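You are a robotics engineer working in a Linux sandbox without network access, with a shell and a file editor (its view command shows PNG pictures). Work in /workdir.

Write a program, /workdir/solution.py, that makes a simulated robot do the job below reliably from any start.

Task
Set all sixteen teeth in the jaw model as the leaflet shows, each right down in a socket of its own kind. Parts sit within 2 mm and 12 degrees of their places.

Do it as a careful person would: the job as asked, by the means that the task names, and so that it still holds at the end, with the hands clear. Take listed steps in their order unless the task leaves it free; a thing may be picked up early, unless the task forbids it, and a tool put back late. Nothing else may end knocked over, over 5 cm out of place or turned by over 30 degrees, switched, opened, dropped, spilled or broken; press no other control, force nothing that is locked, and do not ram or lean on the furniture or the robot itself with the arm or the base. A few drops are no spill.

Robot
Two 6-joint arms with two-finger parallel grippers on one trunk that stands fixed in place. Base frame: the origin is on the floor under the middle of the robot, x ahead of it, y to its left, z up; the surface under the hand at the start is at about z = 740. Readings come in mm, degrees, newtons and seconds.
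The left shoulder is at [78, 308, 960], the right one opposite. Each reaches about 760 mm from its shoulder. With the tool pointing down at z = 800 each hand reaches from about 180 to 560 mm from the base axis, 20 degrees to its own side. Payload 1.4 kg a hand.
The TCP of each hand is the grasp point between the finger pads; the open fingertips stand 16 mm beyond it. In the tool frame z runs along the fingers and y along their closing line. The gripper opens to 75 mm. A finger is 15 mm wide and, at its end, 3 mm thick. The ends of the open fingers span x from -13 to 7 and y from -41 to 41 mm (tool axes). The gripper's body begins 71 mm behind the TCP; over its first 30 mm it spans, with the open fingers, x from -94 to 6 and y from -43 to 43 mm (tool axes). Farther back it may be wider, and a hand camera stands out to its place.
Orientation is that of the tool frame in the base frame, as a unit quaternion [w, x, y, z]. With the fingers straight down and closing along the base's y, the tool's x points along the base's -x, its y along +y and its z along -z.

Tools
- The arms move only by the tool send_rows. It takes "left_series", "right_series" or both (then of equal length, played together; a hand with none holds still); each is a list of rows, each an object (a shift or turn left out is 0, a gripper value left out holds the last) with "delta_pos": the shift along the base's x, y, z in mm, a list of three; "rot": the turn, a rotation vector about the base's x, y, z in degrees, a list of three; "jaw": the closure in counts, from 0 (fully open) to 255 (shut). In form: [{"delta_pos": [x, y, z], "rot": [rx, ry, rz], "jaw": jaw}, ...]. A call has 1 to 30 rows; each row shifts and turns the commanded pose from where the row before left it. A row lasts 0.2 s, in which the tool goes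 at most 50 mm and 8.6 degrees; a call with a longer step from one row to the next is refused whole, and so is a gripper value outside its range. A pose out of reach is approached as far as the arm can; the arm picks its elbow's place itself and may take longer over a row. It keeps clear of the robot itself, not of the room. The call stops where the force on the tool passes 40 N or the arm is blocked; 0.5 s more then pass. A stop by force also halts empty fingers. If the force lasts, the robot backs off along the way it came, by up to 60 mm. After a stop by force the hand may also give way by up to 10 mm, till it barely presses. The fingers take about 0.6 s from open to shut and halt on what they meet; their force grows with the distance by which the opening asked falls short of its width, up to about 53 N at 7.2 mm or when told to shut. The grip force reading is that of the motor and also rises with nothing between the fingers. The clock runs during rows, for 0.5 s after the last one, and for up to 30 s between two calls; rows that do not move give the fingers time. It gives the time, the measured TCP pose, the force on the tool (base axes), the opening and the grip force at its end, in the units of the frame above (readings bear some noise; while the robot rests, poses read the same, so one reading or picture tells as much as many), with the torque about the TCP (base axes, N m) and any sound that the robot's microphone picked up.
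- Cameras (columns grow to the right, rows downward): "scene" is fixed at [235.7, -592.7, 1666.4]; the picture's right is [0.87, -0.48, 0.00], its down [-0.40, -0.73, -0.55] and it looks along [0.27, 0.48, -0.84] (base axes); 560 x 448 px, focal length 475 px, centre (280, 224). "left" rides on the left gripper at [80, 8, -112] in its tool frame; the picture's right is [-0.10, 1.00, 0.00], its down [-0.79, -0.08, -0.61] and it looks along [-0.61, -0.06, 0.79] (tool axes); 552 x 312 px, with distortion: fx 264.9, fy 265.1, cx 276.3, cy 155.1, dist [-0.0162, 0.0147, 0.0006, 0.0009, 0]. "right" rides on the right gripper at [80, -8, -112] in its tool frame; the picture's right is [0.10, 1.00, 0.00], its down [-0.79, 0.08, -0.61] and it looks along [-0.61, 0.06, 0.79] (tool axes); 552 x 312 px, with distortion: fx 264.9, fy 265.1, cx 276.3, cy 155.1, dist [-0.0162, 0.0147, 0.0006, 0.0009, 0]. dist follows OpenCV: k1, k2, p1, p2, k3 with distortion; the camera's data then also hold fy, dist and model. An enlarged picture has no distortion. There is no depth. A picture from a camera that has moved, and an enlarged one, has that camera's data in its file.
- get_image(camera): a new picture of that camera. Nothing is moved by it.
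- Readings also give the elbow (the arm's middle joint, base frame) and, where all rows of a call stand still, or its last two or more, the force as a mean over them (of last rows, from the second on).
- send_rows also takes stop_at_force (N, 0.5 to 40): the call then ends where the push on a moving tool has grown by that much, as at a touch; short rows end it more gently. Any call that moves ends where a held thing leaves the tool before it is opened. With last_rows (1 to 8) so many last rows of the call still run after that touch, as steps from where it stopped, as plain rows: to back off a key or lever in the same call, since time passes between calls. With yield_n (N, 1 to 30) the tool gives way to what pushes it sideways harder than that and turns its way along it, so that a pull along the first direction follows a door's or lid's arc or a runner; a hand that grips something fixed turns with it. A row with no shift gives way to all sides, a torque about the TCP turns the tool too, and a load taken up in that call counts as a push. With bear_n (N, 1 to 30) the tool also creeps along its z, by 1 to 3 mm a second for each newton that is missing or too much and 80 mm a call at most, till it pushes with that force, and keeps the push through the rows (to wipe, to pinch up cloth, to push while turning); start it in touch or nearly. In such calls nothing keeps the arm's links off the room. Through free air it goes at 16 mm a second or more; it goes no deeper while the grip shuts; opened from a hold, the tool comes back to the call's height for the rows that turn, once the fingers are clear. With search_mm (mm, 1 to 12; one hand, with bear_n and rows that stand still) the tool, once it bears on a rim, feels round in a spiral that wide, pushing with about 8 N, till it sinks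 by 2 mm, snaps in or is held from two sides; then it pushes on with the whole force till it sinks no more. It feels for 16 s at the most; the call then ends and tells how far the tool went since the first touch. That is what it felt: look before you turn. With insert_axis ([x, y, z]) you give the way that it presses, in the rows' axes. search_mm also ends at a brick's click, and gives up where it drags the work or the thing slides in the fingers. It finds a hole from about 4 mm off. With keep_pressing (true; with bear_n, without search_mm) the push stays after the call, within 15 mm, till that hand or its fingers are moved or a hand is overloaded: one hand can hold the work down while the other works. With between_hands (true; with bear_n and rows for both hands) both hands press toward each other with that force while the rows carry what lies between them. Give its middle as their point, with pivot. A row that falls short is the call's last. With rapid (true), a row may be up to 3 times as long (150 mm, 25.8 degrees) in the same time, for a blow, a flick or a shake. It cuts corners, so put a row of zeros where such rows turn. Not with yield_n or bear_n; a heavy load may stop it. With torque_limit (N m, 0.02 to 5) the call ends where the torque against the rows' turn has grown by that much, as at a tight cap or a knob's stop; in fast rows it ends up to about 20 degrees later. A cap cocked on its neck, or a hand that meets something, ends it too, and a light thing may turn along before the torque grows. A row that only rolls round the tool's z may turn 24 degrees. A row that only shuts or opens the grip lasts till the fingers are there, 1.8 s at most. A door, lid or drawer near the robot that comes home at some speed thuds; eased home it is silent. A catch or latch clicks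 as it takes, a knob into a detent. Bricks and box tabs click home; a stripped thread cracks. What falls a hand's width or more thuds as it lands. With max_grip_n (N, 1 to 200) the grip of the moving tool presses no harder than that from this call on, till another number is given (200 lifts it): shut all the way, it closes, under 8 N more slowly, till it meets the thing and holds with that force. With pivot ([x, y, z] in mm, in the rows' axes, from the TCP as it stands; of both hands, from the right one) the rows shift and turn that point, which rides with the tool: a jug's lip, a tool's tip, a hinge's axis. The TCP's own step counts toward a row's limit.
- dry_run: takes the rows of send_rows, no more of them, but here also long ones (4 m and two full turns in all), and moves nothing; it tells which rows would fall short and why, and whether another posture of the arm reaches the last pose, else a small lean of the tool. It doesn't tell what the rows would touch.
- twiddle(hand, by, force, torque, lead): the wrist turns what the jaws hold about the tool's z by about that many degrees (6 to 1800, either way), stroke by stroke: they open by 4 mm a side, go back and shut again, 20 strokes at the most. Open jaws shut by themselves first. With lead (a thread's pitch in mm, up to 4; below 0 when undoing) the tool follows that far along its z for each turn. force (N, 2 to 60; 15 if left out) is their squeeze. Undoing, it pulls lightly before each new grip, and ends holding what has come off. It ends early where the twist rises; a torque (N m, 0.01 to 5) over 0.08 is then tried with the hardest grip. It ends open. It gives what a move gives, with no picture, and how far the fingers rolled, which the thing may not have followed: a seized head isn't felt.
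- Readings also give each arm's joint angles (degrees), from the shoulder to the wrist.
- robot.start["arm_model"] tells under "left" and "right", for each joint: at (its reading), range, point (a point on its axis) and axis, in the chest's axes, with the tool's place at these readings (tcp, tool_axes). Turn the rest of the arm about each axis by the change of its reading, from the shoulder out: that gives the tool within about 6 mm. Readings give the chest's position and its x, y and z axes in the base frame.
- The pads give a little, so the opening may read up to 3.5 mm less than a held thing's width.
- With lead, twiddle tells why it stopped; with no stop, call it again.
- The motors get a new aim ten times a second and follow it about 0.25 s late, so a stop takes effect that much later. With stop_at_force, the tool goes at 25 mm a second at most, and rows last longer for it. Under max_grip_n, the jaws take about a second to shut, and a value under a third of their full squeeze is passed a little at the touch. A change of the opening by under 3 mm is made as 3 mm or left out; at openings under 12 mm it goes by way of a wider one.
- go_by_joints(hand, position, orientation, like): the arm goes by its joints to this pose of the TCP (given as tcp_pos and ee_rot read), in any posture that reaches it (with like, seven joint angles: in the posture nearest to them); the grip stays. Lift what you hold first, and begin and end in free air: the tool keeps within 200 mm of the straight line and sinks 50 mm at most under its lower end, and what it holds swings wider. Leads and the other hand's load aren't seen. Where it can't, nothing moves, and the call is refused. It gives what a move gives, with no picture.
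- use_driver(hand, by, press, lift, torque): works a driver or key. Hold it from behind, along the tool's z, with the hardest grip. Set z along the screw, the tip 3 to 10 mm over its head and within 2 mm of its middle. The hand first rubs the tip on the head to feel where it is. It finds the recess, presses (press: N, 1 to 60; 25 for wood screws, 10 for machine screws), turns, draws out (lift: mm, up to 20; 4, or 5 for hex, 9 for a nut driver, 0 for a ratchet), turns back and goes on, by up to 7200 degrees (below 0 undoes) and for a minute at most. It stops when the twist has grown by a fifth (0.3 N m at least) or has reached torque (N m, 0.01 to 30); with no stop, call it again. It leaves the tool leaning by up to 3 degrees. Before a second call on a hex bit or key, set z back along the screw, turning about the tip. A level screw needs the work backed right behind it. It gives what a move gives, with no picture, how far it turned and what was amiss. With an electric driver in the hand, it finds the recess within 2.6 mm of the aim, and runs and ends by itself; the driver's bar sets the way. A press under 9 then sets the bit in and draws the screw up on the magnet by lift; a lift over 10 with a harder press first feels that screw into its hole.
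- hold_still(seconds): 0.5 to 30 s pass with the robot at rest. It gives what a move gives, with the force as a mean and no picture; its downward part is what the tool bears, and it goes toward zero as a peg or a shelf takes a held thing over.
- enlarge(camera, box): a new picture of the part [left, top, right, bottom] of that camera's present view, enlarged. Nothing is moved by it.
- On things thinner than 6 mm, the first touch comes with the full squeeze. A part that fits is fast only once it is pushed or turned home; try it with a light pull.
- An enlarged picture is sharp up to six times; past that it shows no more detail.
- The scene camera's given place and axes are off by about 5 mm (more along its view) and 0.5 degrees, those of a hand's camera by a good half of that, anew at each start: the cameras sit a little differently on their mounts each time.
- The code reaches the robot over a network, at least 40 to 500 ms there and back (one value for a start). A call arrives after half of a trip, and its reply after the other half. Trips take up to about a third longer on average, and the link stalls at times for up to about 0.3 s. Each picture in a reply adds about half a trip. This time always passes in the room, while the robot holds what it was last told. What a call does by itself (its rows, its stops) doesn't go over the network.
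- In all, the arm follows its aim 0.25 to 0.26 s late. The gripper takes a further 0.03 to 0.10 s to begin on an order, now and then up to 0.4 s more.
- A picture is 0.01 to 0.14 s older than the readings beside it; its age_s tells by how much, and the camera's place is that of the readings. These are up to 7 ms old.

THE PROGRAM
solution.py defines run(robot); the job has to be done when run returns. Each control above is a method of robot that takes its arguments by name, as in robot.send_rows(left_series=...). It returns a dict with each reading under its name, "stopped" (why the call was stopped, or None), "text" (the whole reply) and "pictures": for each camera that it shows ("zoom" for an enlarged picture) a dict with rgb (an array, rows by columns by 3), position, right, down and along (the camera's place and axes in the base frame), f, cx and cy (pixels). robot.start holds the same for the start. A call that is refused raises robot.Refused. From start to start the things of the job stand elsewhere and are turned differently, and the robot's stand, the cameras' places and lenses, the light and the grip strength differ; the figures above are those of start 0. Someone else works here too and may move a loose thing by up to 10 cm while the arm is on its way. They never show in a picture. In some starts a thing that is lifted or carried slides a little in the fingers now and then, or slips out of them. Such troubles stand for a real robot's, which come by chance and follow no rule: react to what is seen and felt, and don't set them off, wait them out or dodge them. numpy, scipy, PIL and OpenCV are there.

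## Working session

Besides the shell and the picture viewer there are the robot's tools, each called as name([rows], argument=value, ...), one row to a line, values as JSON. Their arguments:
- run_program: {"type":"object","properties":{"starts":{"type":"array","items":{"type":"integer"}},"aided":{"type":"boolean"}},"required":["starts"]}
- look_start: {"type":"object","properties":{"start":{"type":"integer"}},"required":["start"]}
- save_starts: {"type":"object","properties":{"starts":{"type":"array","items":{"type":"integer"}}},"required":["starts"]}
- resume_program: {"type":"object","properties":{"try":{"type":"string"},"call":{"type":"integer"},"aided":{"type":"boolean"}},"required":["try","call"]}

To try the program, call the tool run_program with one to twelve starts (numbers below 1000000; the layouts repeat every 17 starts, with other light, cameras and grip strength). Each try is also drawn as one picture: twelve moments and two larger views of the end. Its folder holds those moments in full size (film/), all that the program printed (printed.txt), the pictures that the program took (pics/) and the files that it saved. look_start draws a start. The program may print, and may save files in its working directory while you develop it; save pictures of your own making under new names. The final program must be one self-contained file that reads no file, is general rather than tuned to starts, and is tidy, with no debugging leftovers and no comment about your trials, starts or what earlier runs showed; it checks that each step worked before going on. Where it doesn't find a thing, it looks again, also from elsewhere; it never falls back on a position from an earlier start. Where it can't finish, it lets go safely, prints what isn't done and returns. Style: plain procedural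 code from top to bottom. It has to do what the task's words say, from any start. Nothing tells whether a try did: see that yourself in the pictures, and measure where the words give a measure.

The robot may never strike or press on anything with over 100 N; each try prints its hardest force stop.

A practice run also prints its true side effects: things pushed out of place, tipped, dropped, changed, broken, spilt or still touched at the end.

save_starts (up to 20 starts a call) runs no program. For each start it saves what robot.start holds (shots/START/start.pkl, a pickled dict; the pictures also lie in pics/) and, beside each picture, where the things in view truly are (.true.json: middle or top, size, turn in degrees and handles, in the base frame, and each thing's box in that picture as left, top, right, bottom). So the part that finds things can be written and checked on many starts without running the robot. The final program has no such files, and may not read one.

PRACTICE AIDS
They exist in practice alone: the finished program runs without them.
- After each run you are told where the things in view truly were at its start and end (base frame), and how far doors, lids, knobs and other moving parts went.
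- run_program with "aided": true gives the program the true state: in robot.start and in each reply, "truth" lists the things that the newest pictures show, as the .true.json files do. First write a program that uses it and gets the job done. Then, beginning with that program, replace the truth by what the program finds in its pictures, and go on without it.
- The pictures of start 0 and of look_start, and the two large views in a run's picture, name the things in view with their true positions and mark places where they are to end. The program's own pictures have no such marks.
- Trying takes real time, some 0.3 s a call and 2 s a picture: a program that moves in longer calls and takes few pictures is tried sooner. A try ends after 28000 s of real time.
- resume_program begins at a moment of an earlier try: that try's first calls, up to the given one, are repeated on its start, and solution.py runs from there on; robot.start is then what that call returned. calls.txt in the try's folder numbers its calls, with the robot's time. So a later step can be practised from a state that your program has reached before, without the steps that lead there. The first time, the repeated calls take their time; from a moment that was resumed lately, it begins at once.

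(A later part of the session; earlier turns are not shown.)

```bash
cd /workdir && f=runs/021_start3/trace.txt; n=$(grep -n "STOP" $f | tail -1 | cut -d: -f1); tail -n +$n $f | grep -v "^      steer\|BACK_OFF\|PLAN\|FIND_TOOTH\|^END\|^SEATS" | cut -c1-150 | head -50; for s in 5 3; do echo == $s; grep -A12 "loose(.*-> jaw#[0-9]*:mol" runs/021_start$s/trace.txt | grep "PICK\|see_held\|PLACE" | cut -c1-170; done
```

```text
   STOP stopped in row 1: the held thing left the tool time: 898.0 left_tcp_pos: [526.6, 102.8, 896.3] left_ee_rot: [0.279, 0.498, 0.799, -0.189] left
  TROUBLE in insert: the tooth slipped from the fingers (call 430)
   pic 120 refresh share 0.95/489 att  tray 1 moved [-2.76 -0.5  -0.04]
   loose pics [120] share 0.55 [ 464.75 -110.96  764.92] root 27.7 [1.5s]
   pic 121 refresh share 0.94/257 att  jaw moved [ 0.49 -0.39 -1.04]
   pic 122 refresh share 0.71/469 att  jaw moved [-0.57 -0.2  -0.04]
   pic 123 refresh share 0.86/415 att  jaw moved [-0.34 -0.4   0.84]
   loose pics [120, 121, 122, 123] share 0.35 [ 460.66 -140.58  768.8 ] root 27.7 [3.9s]
  MEASURE_TOOTH [4.3s call 442] False at [ 464.75 -110.96  764.92] -> 
   pic 124 refresh share 0.96/469 att  tray 1 moved [-0.51  0.12  0.04]
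   loose pics [124] share 0.53 [ 463.79 -105.73  767.96] root 27.7 [1.6s]
   pic 125 refresh share 0.93/274 att  jaw moved [ 0.15  0.33 -1.05]
   pic 126 refresh share 0.71/476 att  jaw moved [-0.02  0.39 -0.3 ]
   pic 127 refresh share 0.87/385 att  jaw moved [-0.13 -0.21  0.95]
   loose pics [124, 125, 126, 127] share 0.38 [ 461.66 -108.17  771.04] root 27.7 [4.6s]
  MEASURE_TOOTH [5.0s call 452] False at [ 463.79 -105.73  767.96] -> 
   pic 128 refresh share 0.96/419 att  tray 1 moved [-1.16  2.13  1.02]
   loose pics [128] share 0.57 [692.06 -43.21 763.36] root 27.7 [1.6s]
   pic 129 refresh share 0.66/513 att  jaw moved [ 1.2  -1.15  0.79]
   pic 131 refresh share 0.64/254 att  jaw moved [ 0.58  0.05 -1.94]
   loose pics [128, 129, 130, 131] share 0.46 [663.18 -39.74 768.89] root 27.7 [3.8s]
  MEASURE_TOOTH [4.5s call 461] False at [692.06 -43.21 763.36] -> 
   pic 132 refresh share 0.95/338 att  tray 1 moved [-2.23 -5.55 -3.76]
   loose pics [132] share 0.77 [399.47 204.02 749.83] root 27.7 [1.5s]
   pic 133 refresh share 0.91/223 att  tray 1 moved [-0.54  0.94  0.98]
   pic 134 refresh share 0.85/259 att  tray 1 moved [ 0.39 -0.26  0.09]
   pic 135 refresh share 0.90/260 att  tray 1 moved [-0.32  0.78  0.17]
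   loose pics [132, 133, 134, 135] share 0.88 [400.19 203.75 748.84] root 27.7 [4.2s]
  MEASURE_TOOTH [4.5s call 469] True at [399.47 204.02 749.83] -> [400.33 203.76 748.68] axis [ 0.61 -0.77  0.17] loose True
PICK call 469 t 1030.9 left loose(root 27.7) -> jaw#4:pre grip rot [153.48  -0.   -94.05] open 35 cost 2.0 seat [400.33 203.76 748.68] axis [ 0.61 -0.
   pic 136 refresh share 0.88/92 att  tooth moved [-0.09  1.21 -1.54] x [-2.51 -0.34  0.3  -6.5   0.14  5.62]
   pic 137 refresh share 0.87/105 att  tooth moved [0.38 0.66 0.45] x [-2.5  -0.35  0.28 -6.39 -0.    5.96]
   pic 138 see_held share 0.66/102 att  held moved [-0.12  0.01 -0.01] x [-0.  0. -0. -0. -0. -0.]
  PLACE cost [1.82] at [0. 0. 9.] rot [  0.  -0. 180.] gap 24.0
   pic 139 refresh share 0.68/310 att  jaw moved [ 2.62 -0.15  4.28]
  TROUBLE in insert: the jaw does not look as expected (call 484)
   pic 152 study share 0.87/459 att  jaw moved [ -3.29 -31.09  -0.34]
  FIND_AGAIN [7.8s call 516] jaw [ 480.17 -108.31  801.71  -12.32]
  PLACE cost [1.81] at [0. 0. 9.] rot [  0.  -0. 180.] gap 24.0
   pic 153 refresh share 0.70/322 att  jaw moved [-0.26 -3.11  1.08]
  TROUBLE in insert: the jaw does not look as expected (call 522)
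   pic 156 study share 0.88/418 att  jaw moved [-1.88 32.94 -0.41]
  FIND_AGAIN [0.8s call 529] jaw [ 479.69 -110.99  801.66  -12.79]
  PLACE cost [1.82] at [0. 0. 9.] rot [  0.  -0. 180.] gap 24.0
   pic 157 refresh share 0.69/328 att  jaw moved [1.04 1.21 0.11]
  TROUBLE in insert: the jaw does not look as expected (call 535)
   pic 170 study share 0.88/453 att  jaw moved [ -3.83 -31.98  -0.15]
  FIND_AGAIN [7.4s call 569] jaw [ 479.22 -107.85  801.64  -12.26]
  PLACE cost [1.83] at [0. 0. 9.] rot [  0.  -0. 180.] gap 23.9
   pic 171 refresh share 0.71/314 att  jaw moved [-0.25 -2.93  0.1 ]
== 5
PICK call 141 t 247.1 right loose(root 27.7) -> jaw#13:mol grip rot [106.65  94.05 -61.08] open 44 cost 7.3 seat [486.99 -10.01 781.42] axis [ 0.   -0.04  1.  ] -> [593.1
   pic 46 see_held share 0.56/115 att  held moved [0.01 0.   0.  ] x [ 0. -0.  0. -0. -0.  0.]
  PLACE cost [2.03] at [0. 0. 4.] rot [   0.    0. -172.] gap 33.6
== 3
PICK call 189 t 386.7 right loose(root 27.7) -> jaw#14:mol grip rot [  0. 129.   0.] open 41 cost 1.5 seat [ 326.41 -101.18  754.6 ] axis [0.04 0.96 0.27] -> [ 586.63 -22
   pic 59 see_held share 0.83/113 att  held moved [ 0.02  0.02 -0.02] x [ 0.  0. -0. -0.  0.  0.]
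  PLACE cost [0.49] at [0. 0. 4.] rot [0. 0. 0.] gap 30.2
   pic 61 see_held share 0.70/113 att  held moved [-0.07 -0.05  0.31] x [-0.04 -0.05  0.27  0.09  0.16 -0.05]
PICK call 272 t 558.5 right loose(root 27.7) -> jaw#13:mol grip rot [ 116.4  -117.75   10.3 ] open 44 cost 50.1 seat [ 339.87 -369.16  789.37] axis [-0.55 -0.8   0.23] ->
   pic 81 see_held share 0.37/87 att  held moved [-0.01 -0.   -0.01] x [-0. -0. -0.  0.  0. -0.]
  PLACE cost [inf] at [0. 0. 0.] rot [0. 0. 0.] gap 32.6
  PLACE cost [inf] at [0. 0. 0.] rot [0. 0. 0.] gap 32.6
  PLACE cost [0.5] at [0. 0. 4.] rot [  0.  -0. 180.] gap 32.6
PICK call 371 t 767.6 left loose(root 27.7) -> jaw#5:mol grip rot [ 91.42  95.58 -43.56] open 44 cost 10.3 seat [321.53 -84.69 753.88] axis [0.79 0.54 0.28] -> [589.19 -5
   pic 107 see_held share 0.83/116 att  held moved [-0.    0.02  0.  ] x [-0.  0. -0.  0.  0. -0.]
  PLACE cost [3.24] at [ 0.  0. 17.] rot [0. 0. 8.] gap 33.2
   pic 109 see_held share 0.66/116 att  held moved [ 0.11 -0.04  0.05] x [ 0.1  -0.03  0.02  0.4  -0.36  0.02]
```

```bash
cd /workdir && cat build.sh && wc -l src/* && cat src/a_model.py src/b_see.py
```

```text
#!/bin/bash
cd /workdir; cat src/a_model.py src/b_see.py src/c_plan.py src/d_move.py src/e_job.py > solution.py
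for f in "$@"; do cat dev/$f.py >> solution.py; done
python3 -m py_compile solution.py && wc -l solution.py
  153 src/a_model.py
  343 src/b_see.py
  214 src/c_plan.py
  172 src/d_move.py
  520 src/e_job.py
 1402 total
"""Set sixteen teeth from two trays into the jaw model, in the order of the leaflet."""
import itertools
from types import SimpleNamespace

import cv2
import numpy as np
from scipy.optimize import linear_sum_assignment
from scipy.spatial.transform import Rotation

# ---------------------------------------------------------------- the things (mm, degrees)

ORDER = ('wisdom tooth', 'molar', 'premolar', 'canine', 'incisor')
WISDOM, MOLAR, PREMOLAR, CANINE, INCISOR = ORDER
TABLE_Z, BASE_Z, TRAY_Z, GUM_Z = LEVELS = 740.0, 753.0, 776.0, 802.0

# A tooth's frame: origin in the middle of its neck, x along the row of teeth, z up.
# A crown is a stack of rounded rectangles: height, half size in x, half size in y.
CROWN = {
    WISDOM: [(0, 10.8, 11.5), (2.5, 12.6, 12.5), (7, 13.5, 13.6), (11.5, 13.5, 13.4), (15.5, 12.8, 12.8), (18.5, 9.6, 9.7), (20, 6, 7.3)],
    MOLAR: [(0, 13.8, 13.3), (3, 16, 14.7), (7.5, 16.9, 15.6), (12.5, 17, 15.3), (16.5, 16.3, 14.9), (20, 13, 11.9), (22, 8.6, 7.4)],
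    PREMOLAR: [(0, 7.1, 10.7), (3.5, 9.8, 11.9), (8.5, 10.7, 12.6), (14, 10.7, 12.5), (19, 9, 12), (23, 3.3, 9), (25, 0.3, 5.6)],
    CANINE: [(0, 7.1, 9.4), (4.5, 9.1, 10.7), (11.5, 10.5, 11), (17.5, 10.6, 9.7), (24.5, 8.1, 6.4), (29.5, 4.5, 3.4), (33, 0.8, 0.7)],
    INCISOR: [(0, 5.6, 7.7), (3.5, 6.4, 8.6), (9.5, 7.3, 9), (15.5, 7.9, 7.3), (21.5, 8.1, 4.3), (26, 8.1, 2.4), (28, 6.8, 0.5)],
}
SQUARENESS = {WISDOM: 3.2, MOLAR: 3.2, PREMOLAR: 2.8, CANINE: 2.5, INCISOR: 2.5}
ROOT = 27.7   # length; it tapers from the neck to a flat tip of these half sizes
TIP = {WISDOM: (5.1, 5.3), MOLAR: (7.2, 7), PREMOLAR: (3.3, 5), CANINE: (3.5, 4.5), INCISOR: (2.4, 3.4)}
MOUTH = {WISDOM: (11.8, 12.5), MOLAR: (14.6, 14.1), PREMOLAR: (7.95, 11.6), CANINE: (8, 10.4), INCISOR: (6.5, 8.65)}

# One half of the jaw; origin between the front sockets, x to the back: kind, x, y, turn.
SOCKETS = [(INCISOR, 0.0, 10.5, 82.4), (INCISOR, 5.7, 30.6, 64.0), (CANINE, 20.3, 48.5, 37.8),
           (PREMOLAR, 41.5, 61.2, 26.4), (PREMOLAR, 63.5, 70.8, 19.8), (MOLAR, 92.7, 79.7, 15.7),
           (MOLAR, 128.5, 89.0, 13.2), (WISDOM, 161.1, 96.4, 12.4)]
TRAY_HALF = (116, 66)
TRAY_HOLES = [(x, y) for y in (-33, 33) for x in (-87, -29, 29, 87)]
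TRAYS = ('tray 1', 'tray 2')

# ---------------------------------------------------------------- the robot

SIDE = {'left': 1, 'right': -1}
WRIST = np.array([-44, 0, -166.3])   # in the tool's frame
UPPER_ARM, FOREARM, ELBOW_BEND, WRIST_LINK = 264.0, 252.2, 13.77, 74.0
LIMITS = np.array([(-147, -87, 3, -87.5, 3, -117.5), (172, 117, 174, 87.5, 177, 117.5)])
# As the elbow straightens through these readings, the shift between the read and the true tool fades by these shares.
ELBOWS, FADE = np.array([62, 47, 38, 26]), np.array([0.2, 0.5, 0.3])
PLAY = np.array([0.1, 0.03, 0, 0, 0, 0])   # how far each joint trails its reading after a move
# A finger's sections: tool z, x of its back edge, thickness. Its front edge is at x = 7.
FINGER = np.array([(16, -6, 3), (6, -13, 4), (0, -19, 5), (-15, -33, 10), (-33, -52, 19), (-44, -72, 27), (-52, -90, 33)])
# Corners of a fingertip: tool x, distance outward from the pad, tool z.
FINGERTIP = np.array([(5.9, 0, 15.1), (-4.6, 0, 15.7), (6.6, 1, 15.6), (6.5, 2.9, 15.8), (-6, 1, 16), (7, 0, -8), (6.8, 6.5, -8), (-24.7, 0, -8.2)])


# ---------------------------------------------------------------- geometry

def turn(vector):
    return cv2.Rodrigues(np.radians(np.asarray(vector, float)))[0]


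def turn_of(rotation):
    return np.degrees(cv2.Rodrigues(np.ascontiguousarray(rotation))[0].ravel())


def pose(place=(0, 0, 0), rotation=np.eye(3)):
    result = np.eye(4)
    result[:3, :3], result[:3, 3] = rotation, place
    return result


def nudge(values):
    """The pose of a shift and a turn, six numbers."""
    return pose(values[:3], turn(values[3:]))


def flat(x, y, z, yaw):
    return pose((x, y, z), turn([0, 0, yaw]))


def inverse(frame):
    return pose(-frame[:3, 3] @ frame[:3, :3], frame[:3, :3].T)


def carry(frame, points):
    return np.asarray(points, float) @ frame[:3, :3].T + frame[:3, 3]


def raised(frame, height):
    return pose((0, 0, height)) @ frame


def pointing(yaw, pitch, roll=0):
    """Fingers down, then leant away from the camera by pitch and sideways by roll."""
    return turn([0, 0, yaw]) @ turn([0, -pitch, 0]) @ turn([roll, 0, 0]) @ np.diag([-1.0, 1, -1])


def rings(sections, power=2.8):
    """Points round a stack of rounded rectangles."""
    angle = np.linspace(0, 2 * np.pi, 24, endpoint=False)
    c, s = np.cos(angle), np.sin(angle)
    radius = (abs(c) ** power + abs(s) ** power) ** (-1 / power)
    return np.concatenate([np.stack([a * radius * c, b * radius * s, z + 0 * c], 1) for z, a, b in sections])


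def crown_points(kind):
    return rings(CROWN[kind], SQUARENESS[kind])


def root_points(kind, length=ROOT):
    neck = np.array(CROWN[kind][0])
    return rings([neck, neck + (np.array([-ROOT, *TIP[kind]]) - neck) * length / ROOT], 2.4)


def tooth_points(kind):
    return np.vstack([crown_points(kind), root_points(kind)])


def width(kind, axis):
    """Across the row of teeth (axis 0) or along it (axis 1)."""
    return 2 * max(section[2 - axis] for section in CROWN[kind])


# ---------------------------------------------------------------- kinematics

def forward(hand, q):
    """The tool's pose at these joint angles."""
    side = SIDE[hand]
    lean = np.radians([q[1], q[1] + q[2] - ELBOW_BEND, q[1] + q[2] + q[3]])
    links = np.array([UPPER_ARM, FOREARM, WRIST_LINK])
    swing = turn([0, 0, -side * q[0]])
    wrist = np.array([60, side * 300, 960]) + swing @ [20 + links @ np.sin(lean), 0, links @ np.cos(lean)]
    rotation = (swing @ turn([0, np.degrees(lean[2]) - 180, 0]) @ turn([side * (q[4] - 90), 0, 0])
                @ turn([0, 0, side * q[5]]) @ np.diag([-1.0, 1, -1]))
    return pose(wrist - rotation @ WRIST, rotation)


def joints(hand, frame):
    """Joint angles for one pose or an array of poses, and the reach that is left over."""
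    side, rotation = SIDE[hand], frame[..., :3, :3]
    wrist = frame[..., :3, 3] + rotation @ WRIST - [60, side * 300, 960]
    swing = np.arctan2(wrist[..., 1], wrist[..., 0])
    c, s = np.cos(swing)[..., None], np.sin(swing)[..., None]
    out = c * rotation[..., 0, :] + s * rotation[..., 1, :]
    across = c * rotation[..., 1, :] - s * rotation[..., 0, :]
    up = rotation[..., 2, :]
    lean = np.arctan2(out[..., 2], up[..., 2]) % (2 * np.pi)
    r = np.hypot(wrist[..., 0], wrist[..., 1]) - 20 - WRIST_LINK * np.sin(lean)
    z = wrist[..., 2] - WRIST_LINK * np.cos(lean)
    bend = np.arccos(np.clip((r * r + z * z - UPPER_ARM ** 2 - FOREARM ** 2) / (2 * UPPER_ARM * FOREARM), -1, 1))
    upper = np.arctan2(r, z) - np.arctan2(FOREARM * np.sin(bend), UPPER_ARM + FOREARM * np.cos(bend))
    axis = np.sin(lean)[..., None] * up - np.cos(lean)[..., None] * out
    q = np.stack([-side * swing, upper, bend, lean - upper - bend, side * np.arcsin(np.clip(across[..., 2], -1, 1)),
                  -side * np.arctan2(axis[..., 1], -axis[..., 0])], -1)
    return np.degrees(q) + [0, 0, ELBOW_BEND, -ELBOW_BEND, 90, 0], UPPER_ARM + FOREARM - np.hypot(r, z)


# ---------------------------------------------------------------- what is believed
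# One Kalman filter holds all that is uncertain: each arm's joint errors, base and camera mount,
# the scene camera's place, the places of jaw and trays, and the pose of one tooth, held or lying loose.

SPREAD = {'scene': [6, 6, 6, 0.5, 0.5, 0.5], 'tooth': [1, 1, 1, 1, 1, 1]}
for _name in ('jaw',) + TRAYS:
    SPREAD[_name] = [15, 15, 0.5, 4]
for _name in SIDE:
    SPREAD[_name + ' joints'] = [1.2, 1.5, 1.5, 3, 2.5, 2.5]
    SPREAD[_name + ' base'] = [10, 8, 6, 0.3, 0.3, 0.3]
    SPREAD[_name + ' camera'] = [4, 4, 5, 0.3, 0.3, 0.3]
for _name in SIDE:
    SPREAD[_name + ' stretch'] = [3, 3, 2] * len(FADE)
_ends = np.cumsum([len(spread) for spread in SPREAD.values()])
SLOT = {name: np.arange(end - len(SPREAD[name]), end) for name, end in zip(SPREAD, _ends)}

W = SimpleNamespace()   # the robot, the belief and the state of the job


def believe(name, values, spread):
    """Forget what was known of this part of the belief and start from these values."""
    slot = SLOT[name]
    W.x[slot] = values
    W.cov[slot, :] = W.cov[:, slot] = 0
    W.cov[slot, slot] = np.square(spread)


def drift(name, variance):
    W.cov[SLOT[name], SLOT[name]] += variance


def stretch(hand, q, x):
    """The further shift of the tool with the elbow nearly straight."""
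    stages = np.clip((q[..., 2:3] - ELBOWS[:-1]) / np.diff(ELBOWS), 0, 1)
    return stages @ (x[SLOT[hand + ' stretch']].reshape(-1, 3) - np.outer(FADE, x[SLOT[hand + ' base'][:3]]))


def true_tool(hand, q, x):
    return pose(stretch(hand, q, x)) @ nudge(x[SLOT[hand + ' base']]) @ forward(hand, q + x[SLOT[hand + ' joints']])


def read_joints(hand, frames, rounds=12):
    """The readings at which the tool truly is at these poses, and the reach left over."""
    base, aim = inverse(nudge(W.x[SLOT[hand + ' base']])), frames.copy()
    for _ in range(rounds):
        q, spare = joints(hand, base @ aim)
        q -= W.x[SLOT[hand + ' joints']]
        aim[..., :3, 3] += 0.8 * (frames[..., :3, 3] - stretch(hand, q, W.x) - aim[..., :3, 3])
    return q + W.play[hand], spare


def thing(name, x=None):
    """The pose of jaw, tray or loose tooth in the room; of a held tooth, in the tool's frame."""
    values = (W.x if x is None else x)[SLOT[name]]
    return W.tooth @ nudge(values) if name == 'tooth' else flat(*values)


def seat(hole):
    return thing(hole.body) @ hole.frame


def camera_pose(shot, x):
    if shot.camera == 'scene':
        return shot.frame @ nudge(x[SLOT['scene']])
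    return true_tool(shot.camera, shot.q, x) @ W.mount[shot.camera] @ nudge(x[SLOT[shot.camera + ' camera']])


def in_camera(shot, body, x):
    """A body's pose in the frame of the camera that took the shot."""
    if body in ('tool', 'held'):
        tool = inverse(W.mount[shot.camera] @ nudge(x[SLOT[shot.camera + ' camera']]))
        return tool if body == 'tool' else tool @ thing('tooth', x)
    return inverse(camera_pose(shot, x)) @ thing(body, x)


# ---------------------------------------------------------------- pictures

def picture_pose(picture):
    u, _, v = np.linalg.svd(np.array([picture['right'], picture['down'], picture['along']]).T)
    return pose(picture['position'], u @ v)


def grey_gains(rgb):
    """Channel gains that take out a camera's colour cast and exposure."""
    pixels = rgb.reshape(-1, 3).astype(np.float32)
    pixels = pixels[(pixels.min(1) > 70) & (pixels.max(1) < 245) & (pixels.max(1) < 1.3 * pixels.min(1))]
    cast = np.median(pixels / pixels.mean(1, keepdims=True), 0)
    return (1 / cast).astype(np.float32)


def develop(camera, picture, gap):
    """A shot: the camera's data and, for each look, an image that is high on what has that look."""
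    rgb = cv2.GaussianBlur(picture['rgb'].astype(np.float32) * W.gains[camera], (0, 0), 0.7)
    r, g, b = rgb.transpose(2, 0, 1)
    low, high = rgb.min(2), rgb.max(2)
    shot = SimpleNamespace(camera=camera, frame=picture_pose(picture), f=picture['f'], gap=gap, rgb=rgb,
                           centre=np.array([picture['cx'], picture['cy']]), size=np.array(r.shape[::-1]))
    shot.looks = {'crown': 2 * low - high + 0.5 * np.minimum(r - b, 0),
                  'root': 2 * (g - b) + 0.3 * g,
                  'socket': np.where((r > 1.12 * g) | (g > 150), -g, np.nan),
                  'hole': np.where(b > r, -b, np.nan),
                  'finger': -g,
                  'any': np.dstack([g, b, 3 * (b - r)]),
                  'gum': np.clip((r - np.maximum(g, b)) / 25, 0, 1) * np.clip((g - 60) / 40, 0, 1),
                  'bare root': (g - b > 0.2 * (r + 10)) & (r > 60),
                  'tan': np.clip((g - b) / (r + 10), 0, 0.25),
                  'tray': np.clip((b - r) / (b + 20) / 0.2, 0, 1) * np.clip((b - 50) / 40, 0, 1)}
    if camera != 'scene':
        shot.q = joints(camera, shot.frame @ inverse(W.mount[camera]))[0] - W.play[camera]
        travel = np.abs(shot.q - W.last_q.get(camera, shot.q)).max()
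        drift(camera + ' joints', 0.06 ** 2 + 0.2 ** 2 * min(travel / 40, 1))
        drift(camera + ' stretch', (shot.q[2] < ELBOWS[0]) * (0.2 ** 2 + min(travel / 20, 1)))
        W.last_q[camera] = shot.q
    return shot


def pixels(shot, points):
    return points[:, :2] / np.maximum(points[:, 2:], 1) * shot.f + shot.centre


def sample(image, uv):
    uv = uv.astype(np.float32) - 0.5
    return cv2.remap(image, uv[..., 0], uv[..., 1], cv2.INTER_LINEAR, borderValue=(np.nan,) * 3)


# ---------------------------------------------------------------- fitting outlines
# A part is a convex set of points on a body, with a look (or None, if it only hides others).

def part(body, points, look, hole=None):
    return SimpleNamespace(body=body, points=points, look=look, hole=hole)


def hole_part(hole, kind, full):
    if full:
        return part(hole.body, carry(hole.frame, crown_points(kind)), 'crown', hole)
    return part(hole.body, carry(hole.frame, rings([(0, *MOUTH[kind])])), 'socket' if hole.body == 'jaw' else 'hole', hole)


def rim_part(tray):
    return part(tray, np.array([(x * TRAY_HALF[0], y * TRAY_HALF[1], 0.0) for x in (1, -1) for y in (1, -1)]), 'any')


def tooth_parts(body, kind, root=ROOT):
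    return [part(body, crown_points(kind), 'crown')] + [part(body, root_points(kind, root), 'root')] * (root > 0)


def cover(parts):
    return [part(p.body, p.points, None) for p in parts]


def body_parts(body):
    if body == 'tooth':
        crowns = [hole_part(hole, hole.kind, True) for hole in W.holes if hole.full]
        return tooth_parts(body, W.loose.kind, W.loose.root) + cover(crowns)
    parts = [hole_part(hole, hole.kind, hole.full) for hole in W.holes if hole.body == body]
    return parts if body == 'jaw' else parts + [rim_part(body)]


def hand_parts(shot, look=None):
    """The fingers and the gripper's body, as a hand's own camera sees them."""
    if shot.camera == 'scene':
        return []
    shank = [(x, y, z) for z, back, thick in [(-6, -24, 7), *FINGER[3:]] for x in (back, 7) for y in (0, thick)]
    parts = [part('tool', np.array(list(itertools.product((-94, 8), (-75, 75), (-55, -85))), float), None)]
    for side in (1, -1):
        for points, its_look in ((shank, None), (FINGERTIP, look)):
            parts.append(part('tool', (np.array(points) + [0, shot.gap / 2, 0]) * [1, side, 1], its_look))
    return parts


def outlines(shot, parts, x):
    """For each part, points along what can be seen of its outline, with their pixels and outward normals."""
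    frames = {body: in_camera(shot, body, x) for body in {p.body for p in parts}}
    seen = [carry(frames[p.body], p.points) for p in parts]
    hidden = np.zeros(shot.size[::-1], np.uint8)
    result = []
    depth = [np.linalg.norm(points.mean(0)) + 1000 * ((p.look == 'any') - (p.body == 'held')) for p, points in zip(parts, seen)]
    for i in np.argsort(depth):
        if seen[i][:, 2].min() < 15:
            continue
        corners = pixels(shot, seen[i])
        hull = cv2.convexHull(corners.astype(np.float32), returnPoints=False).ravel()
        if parts[i].look:
            hull = np.append(hull, hull[0])
            sides = np.diff(corners[hull], axis=0)
            lengths = np.linalg.norm(sides, axis=1) + 1e-9
            along = np.append(0, np.cumsum(lengths))
            scale = shot.f / seen[i][:, 2].mean()
            at = np.arange(0.3, along[-1], max(1.5 * scale, 2))
            points = np.stack([np.interp(at, along, column) for column in parts[i].points[hull].T], 1)
            normal = (sides[:, ::-1] * [1, -1] / lengths[:, None])[np.searchsorted(along, at) - 1]
            uv = pixels(shot, carry(frames[parts[i].body], points))
            free = ((uv > 3) & (uv < shot.size - 3)).all(1)
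            free[free] = hidden[uv[free, 1].astype(int), uv[free, 0].astype(int)] == 0
            if free.any():
                result.append(SimpleNamespace(part=parts[i], points=points[free], uv=uv[free], normal=normal[free],
                                              scale=scale, share=free.mean()))
        border = [np.round(np.clip(corners[hull], -5000, 5000)).astype(np.int32)]
        cv2.fillPoly(hidden, border, 1)
        cv2.polylines(hidden, border, True, 1, 2)
    return result


def find_edges(shot, line, reach):
    """How many pixels outside each outline point the picture shows an edge; nan where it shows none."""
    reach = max(reach * line.scale, 2.0)
    steps, half = np.linspace(-reach, reach, 41), max(1.0, reach / 6)
    inner, outer = (sample(shot.looks[line.part.look], line.uv[:, None] + line.normal[:, None] * (steps + d)[:, None])
                    for d in (-half, half))
    contrast = np.nan_to_num(inner - outer)
    if contrast.ndim == 3:
        contrast = np.abs(contrast).max(2)
    best = (contrast * (1 - 0.4 * (steps / reach) ** 2)).argmax(1)
    good = (contrast[np.arange(len(best)), best] > 10) & (best > 0) & (best < 40)
    return np.where(good, steps[best], np.nan)


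def agreement(shot, lines):
    """The share of the outline points at which the picture shows an edge, and their number."""
    hits = [np.abs(find_edges(shot, line, 2.5)) < max(0.7 * line.scale, 0.7) for line in lines]
    return (np.concatenate(hits).mean(), sum(map(len, hits))) if hits else (0.0, 0)


def evidence(shot, line, reach, frame, slopes, step):
    """Normal equations from one outline. It may be a little off as a whole: wider, or shifted."""
    offset = find_edges(shot, line, reach)
    good = np.isfinite(offset)
    offset, normal, points = offset[good], line.normal[good], np.pad(line.points[good], ((0, 0), (0, 1)), constant_values=1)
    seen = points @ frame[:3].T
    outward = np.column_stack([normal, -(normal * seen[:, :2]).sum(1) / seen[:, 2]]) * shot.f / seen[:, 2:]
    slope = np.einsum('kij,mj,mi->mk', slopes[:, :3], points, outward)
    rows = np.column_stack([slope, np.hypot(0.15, 0.25 * line.scale) * np.column_stack([normal, np.full(len(normal), 1.5)])])
    weighted = rows.T / (0.4 ** 2 + (0.5 * line.scale) ** 2 + (offset * 3 / reach) ** 2)
    normals = weighted @ np.column_stack([rows, offset + slope @ step])
    normals[-3:, -4:-1] += np.eye(3)
    normals = normals[:-3] - normals[:-3, -4:-1] @ np.linalg.solve(normals[-3:, -4:-1], normals[-3:])
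    return normals[:, :-4], normals[:, -1]


def fit(shot, parts, start=None, reaches=(5, 3.5, 2.5, 2, 1.5)):
    """The belief that brings the parts' outlines onto the picture's edges (iterated Kalman update)."""
    x = (W.x if start is None else start).copy()
    bodies = {p.body for p in parts if p.look}
    names = [body for body in bodies if body in SLOT] + ['tooth'] * ('held' in bodies)
    names += ['scene'] if shot.camera == 'scene' else [shot.camera + what for what in (' joints', ' base', ' stretch', ' camera')]
    used, eye = np.concatenate([SLOT[name] for name in names]), np.eye(len(x))
    for reach in reaches:
        frames = {body: in_camera(shot, body, x) for body in bodies}
        slopes = {body: np.array([(in_camera(shot, body, x + 0.01 * eye[k]) - frames[body]) / 0.01 for k in used]) for body in bodies}
        information, pull = 0 * eye, 0 * x
        for line in outlines(shot, parts, x):
            more, towards = evidence(shot, line, reach, frames[line.part.body], slopes[line.part.body], (x - W.x)[used])
            information[np.ix_(used, used)] += more
            pull[used] += towards
        cov = np.linalg.solve(eye + W.cov @ information, W.cov)
        x = W.x + cov @ pull
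    lines = outlines(shot, parts, x)
    share, count = agreement(shot, lines)
    return SimpleNamespace(x=x, cov=(cov + cov.T) / 2, lines=lines, share=share, count=count)


def best_fit(shot, parts, enough, tries=20):
    """A fit from the belief and, while none is good enough, from guesses round it."""
    best = None
    for attempt in range(tries):
        guess = W.random.multivariate_normal(W.x, 4 * W.cov, check_valid='ignore') if attempt else W.x
        result = fit(shot, parts, guess, (8, 5, 3.5, 2.5, 2, 1.5))
        if best is None or result.share * result.count > best.share * best.count:
            best = result
        if best.share > enough:
            break
    return best


def accept(result):
    W.x, W.cov = result.x, result.cov


# ---------------------------------------------------------------- searching for jaw and trays

def top_view(shot, x, look, middle, half, z, step):
    """The picture as seen from above on the plane at height z; rows run along x, columns along y."""
    grid = np.arange(-half, half + 1, step)
    points = np.stack(np.meshgrid(middle[0] + grid, middle[1] + grid, [z], indexing='ij'), -1).reshape(-1, 3)
    uv = pixels(shot, carry(inverse(camera_pose(shot, x)), points)).reshape(len(grid), len(grid), 2)
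    return np.nan_to_num(sample(shot.looks[look], uv))


def template(body, yaw, half, step, sharp):
    """High where the gum, or a tray's top, would show from above; low round about, and in the holes if the picture is sharp."""
    image = np.zeros((2 * int(half / step) + 1,) * 2, np.float32)

    def corners(points):
        return [np.round(carry(flat(0, 0, 0, yaw), points)[:, 1::-1] / step + len(image) // 2).astype(np.int32)]

    holes = [hole for hole in W.holes if hole.body == body]
    if body == 'jaw':
        arch = corners(sorted((hole.frame[:3, 3] for hole in holes), key=lambda place: place[1]))
        cv2.polylines(image, arch, False, -0.5, int(64 / step))
        cv2.polylines(image, arch, False, 1, int(42 / step))
    else:
        for border, value in ((22, -0.7), (0, 1)):
            a, b = np.add(TRAY_HALF, border)
            cv2.fillPoly(image, corners([(a, b, 0), (-a, b, 0), (-a, -b, 0), (a, -b, 0)]), value)
    for hole in holes:
        cv2.fillPoly(image, corners(carry(hole.frame, rings([(0, *MOUTH[hole.kind])]))), -1.5 if sharp or body != 'jaw' else 0.5)
    return image


def likeliest(shots, x, body, span, yaws, keep_off=()):
    """The belief x with the body put where one of the pictures most looks like it, within span of its place."""
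    step, half = 3, 222 if body == 'jaw' else 165
    span, middle = step * int(span / step), x[SLOT[body]]
    scores = -np.inf
    for shot in shots:
        view = top_view(shot, x, 'gum' if body == 'jaw' else 'tray', middle, span + half, middle[2], step)
        patterns = [template(body, yaw, half, step, shot.camera != 'scene') for yaw in yaws]
        scores = np.maximum(scores, [cv2.matchTemplate(view, pattern, cv2.TM_CCORR) for pattern in patterns])
    grid = np.arange(-span, span + 1, step)
    xs, ys = np.meshgrid(middle[0] + grid, middle[1] + grid, indexing='ij')
    for place, radius in keep_off:
        scores[:, np.hypot(xs - place[0], ys - place[1]) < radius] = -np.inf
    k, i, j = np.unravel_index(scores.argmax(), scores.shape)
    x = x.copy()
    x[SLOT[body]] = xs[i, j], ys[i, j], middle[2], yaws[k]
    return x


def lock_on(shot, body, parts, enough=0.85, tries=40):
    """Fit a body that may be centimetres from where it is believed, from many guesses."""
    best = None
    for attempt in range(tries):
        guess = W.random.multivariate_normal(W.x, W.cov, check_valid='ignore') if attempt else W.x
        guess = likeliest([shot], guess, body, 60, guess[SLOT[body]][3] + np.arange(-10, 11, 2.5))
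        guess[SLOT[body][:2]] += W.random.normal(0, 3, 2)
        result = fit(shot, parts, guess, (9, 7, 5, 3.5, 2.5, 2, 1.5))
        if best is None or result.share * result.count > best.share * best.count:
            best = result
        if best.share > enough:
            break
    return best
```

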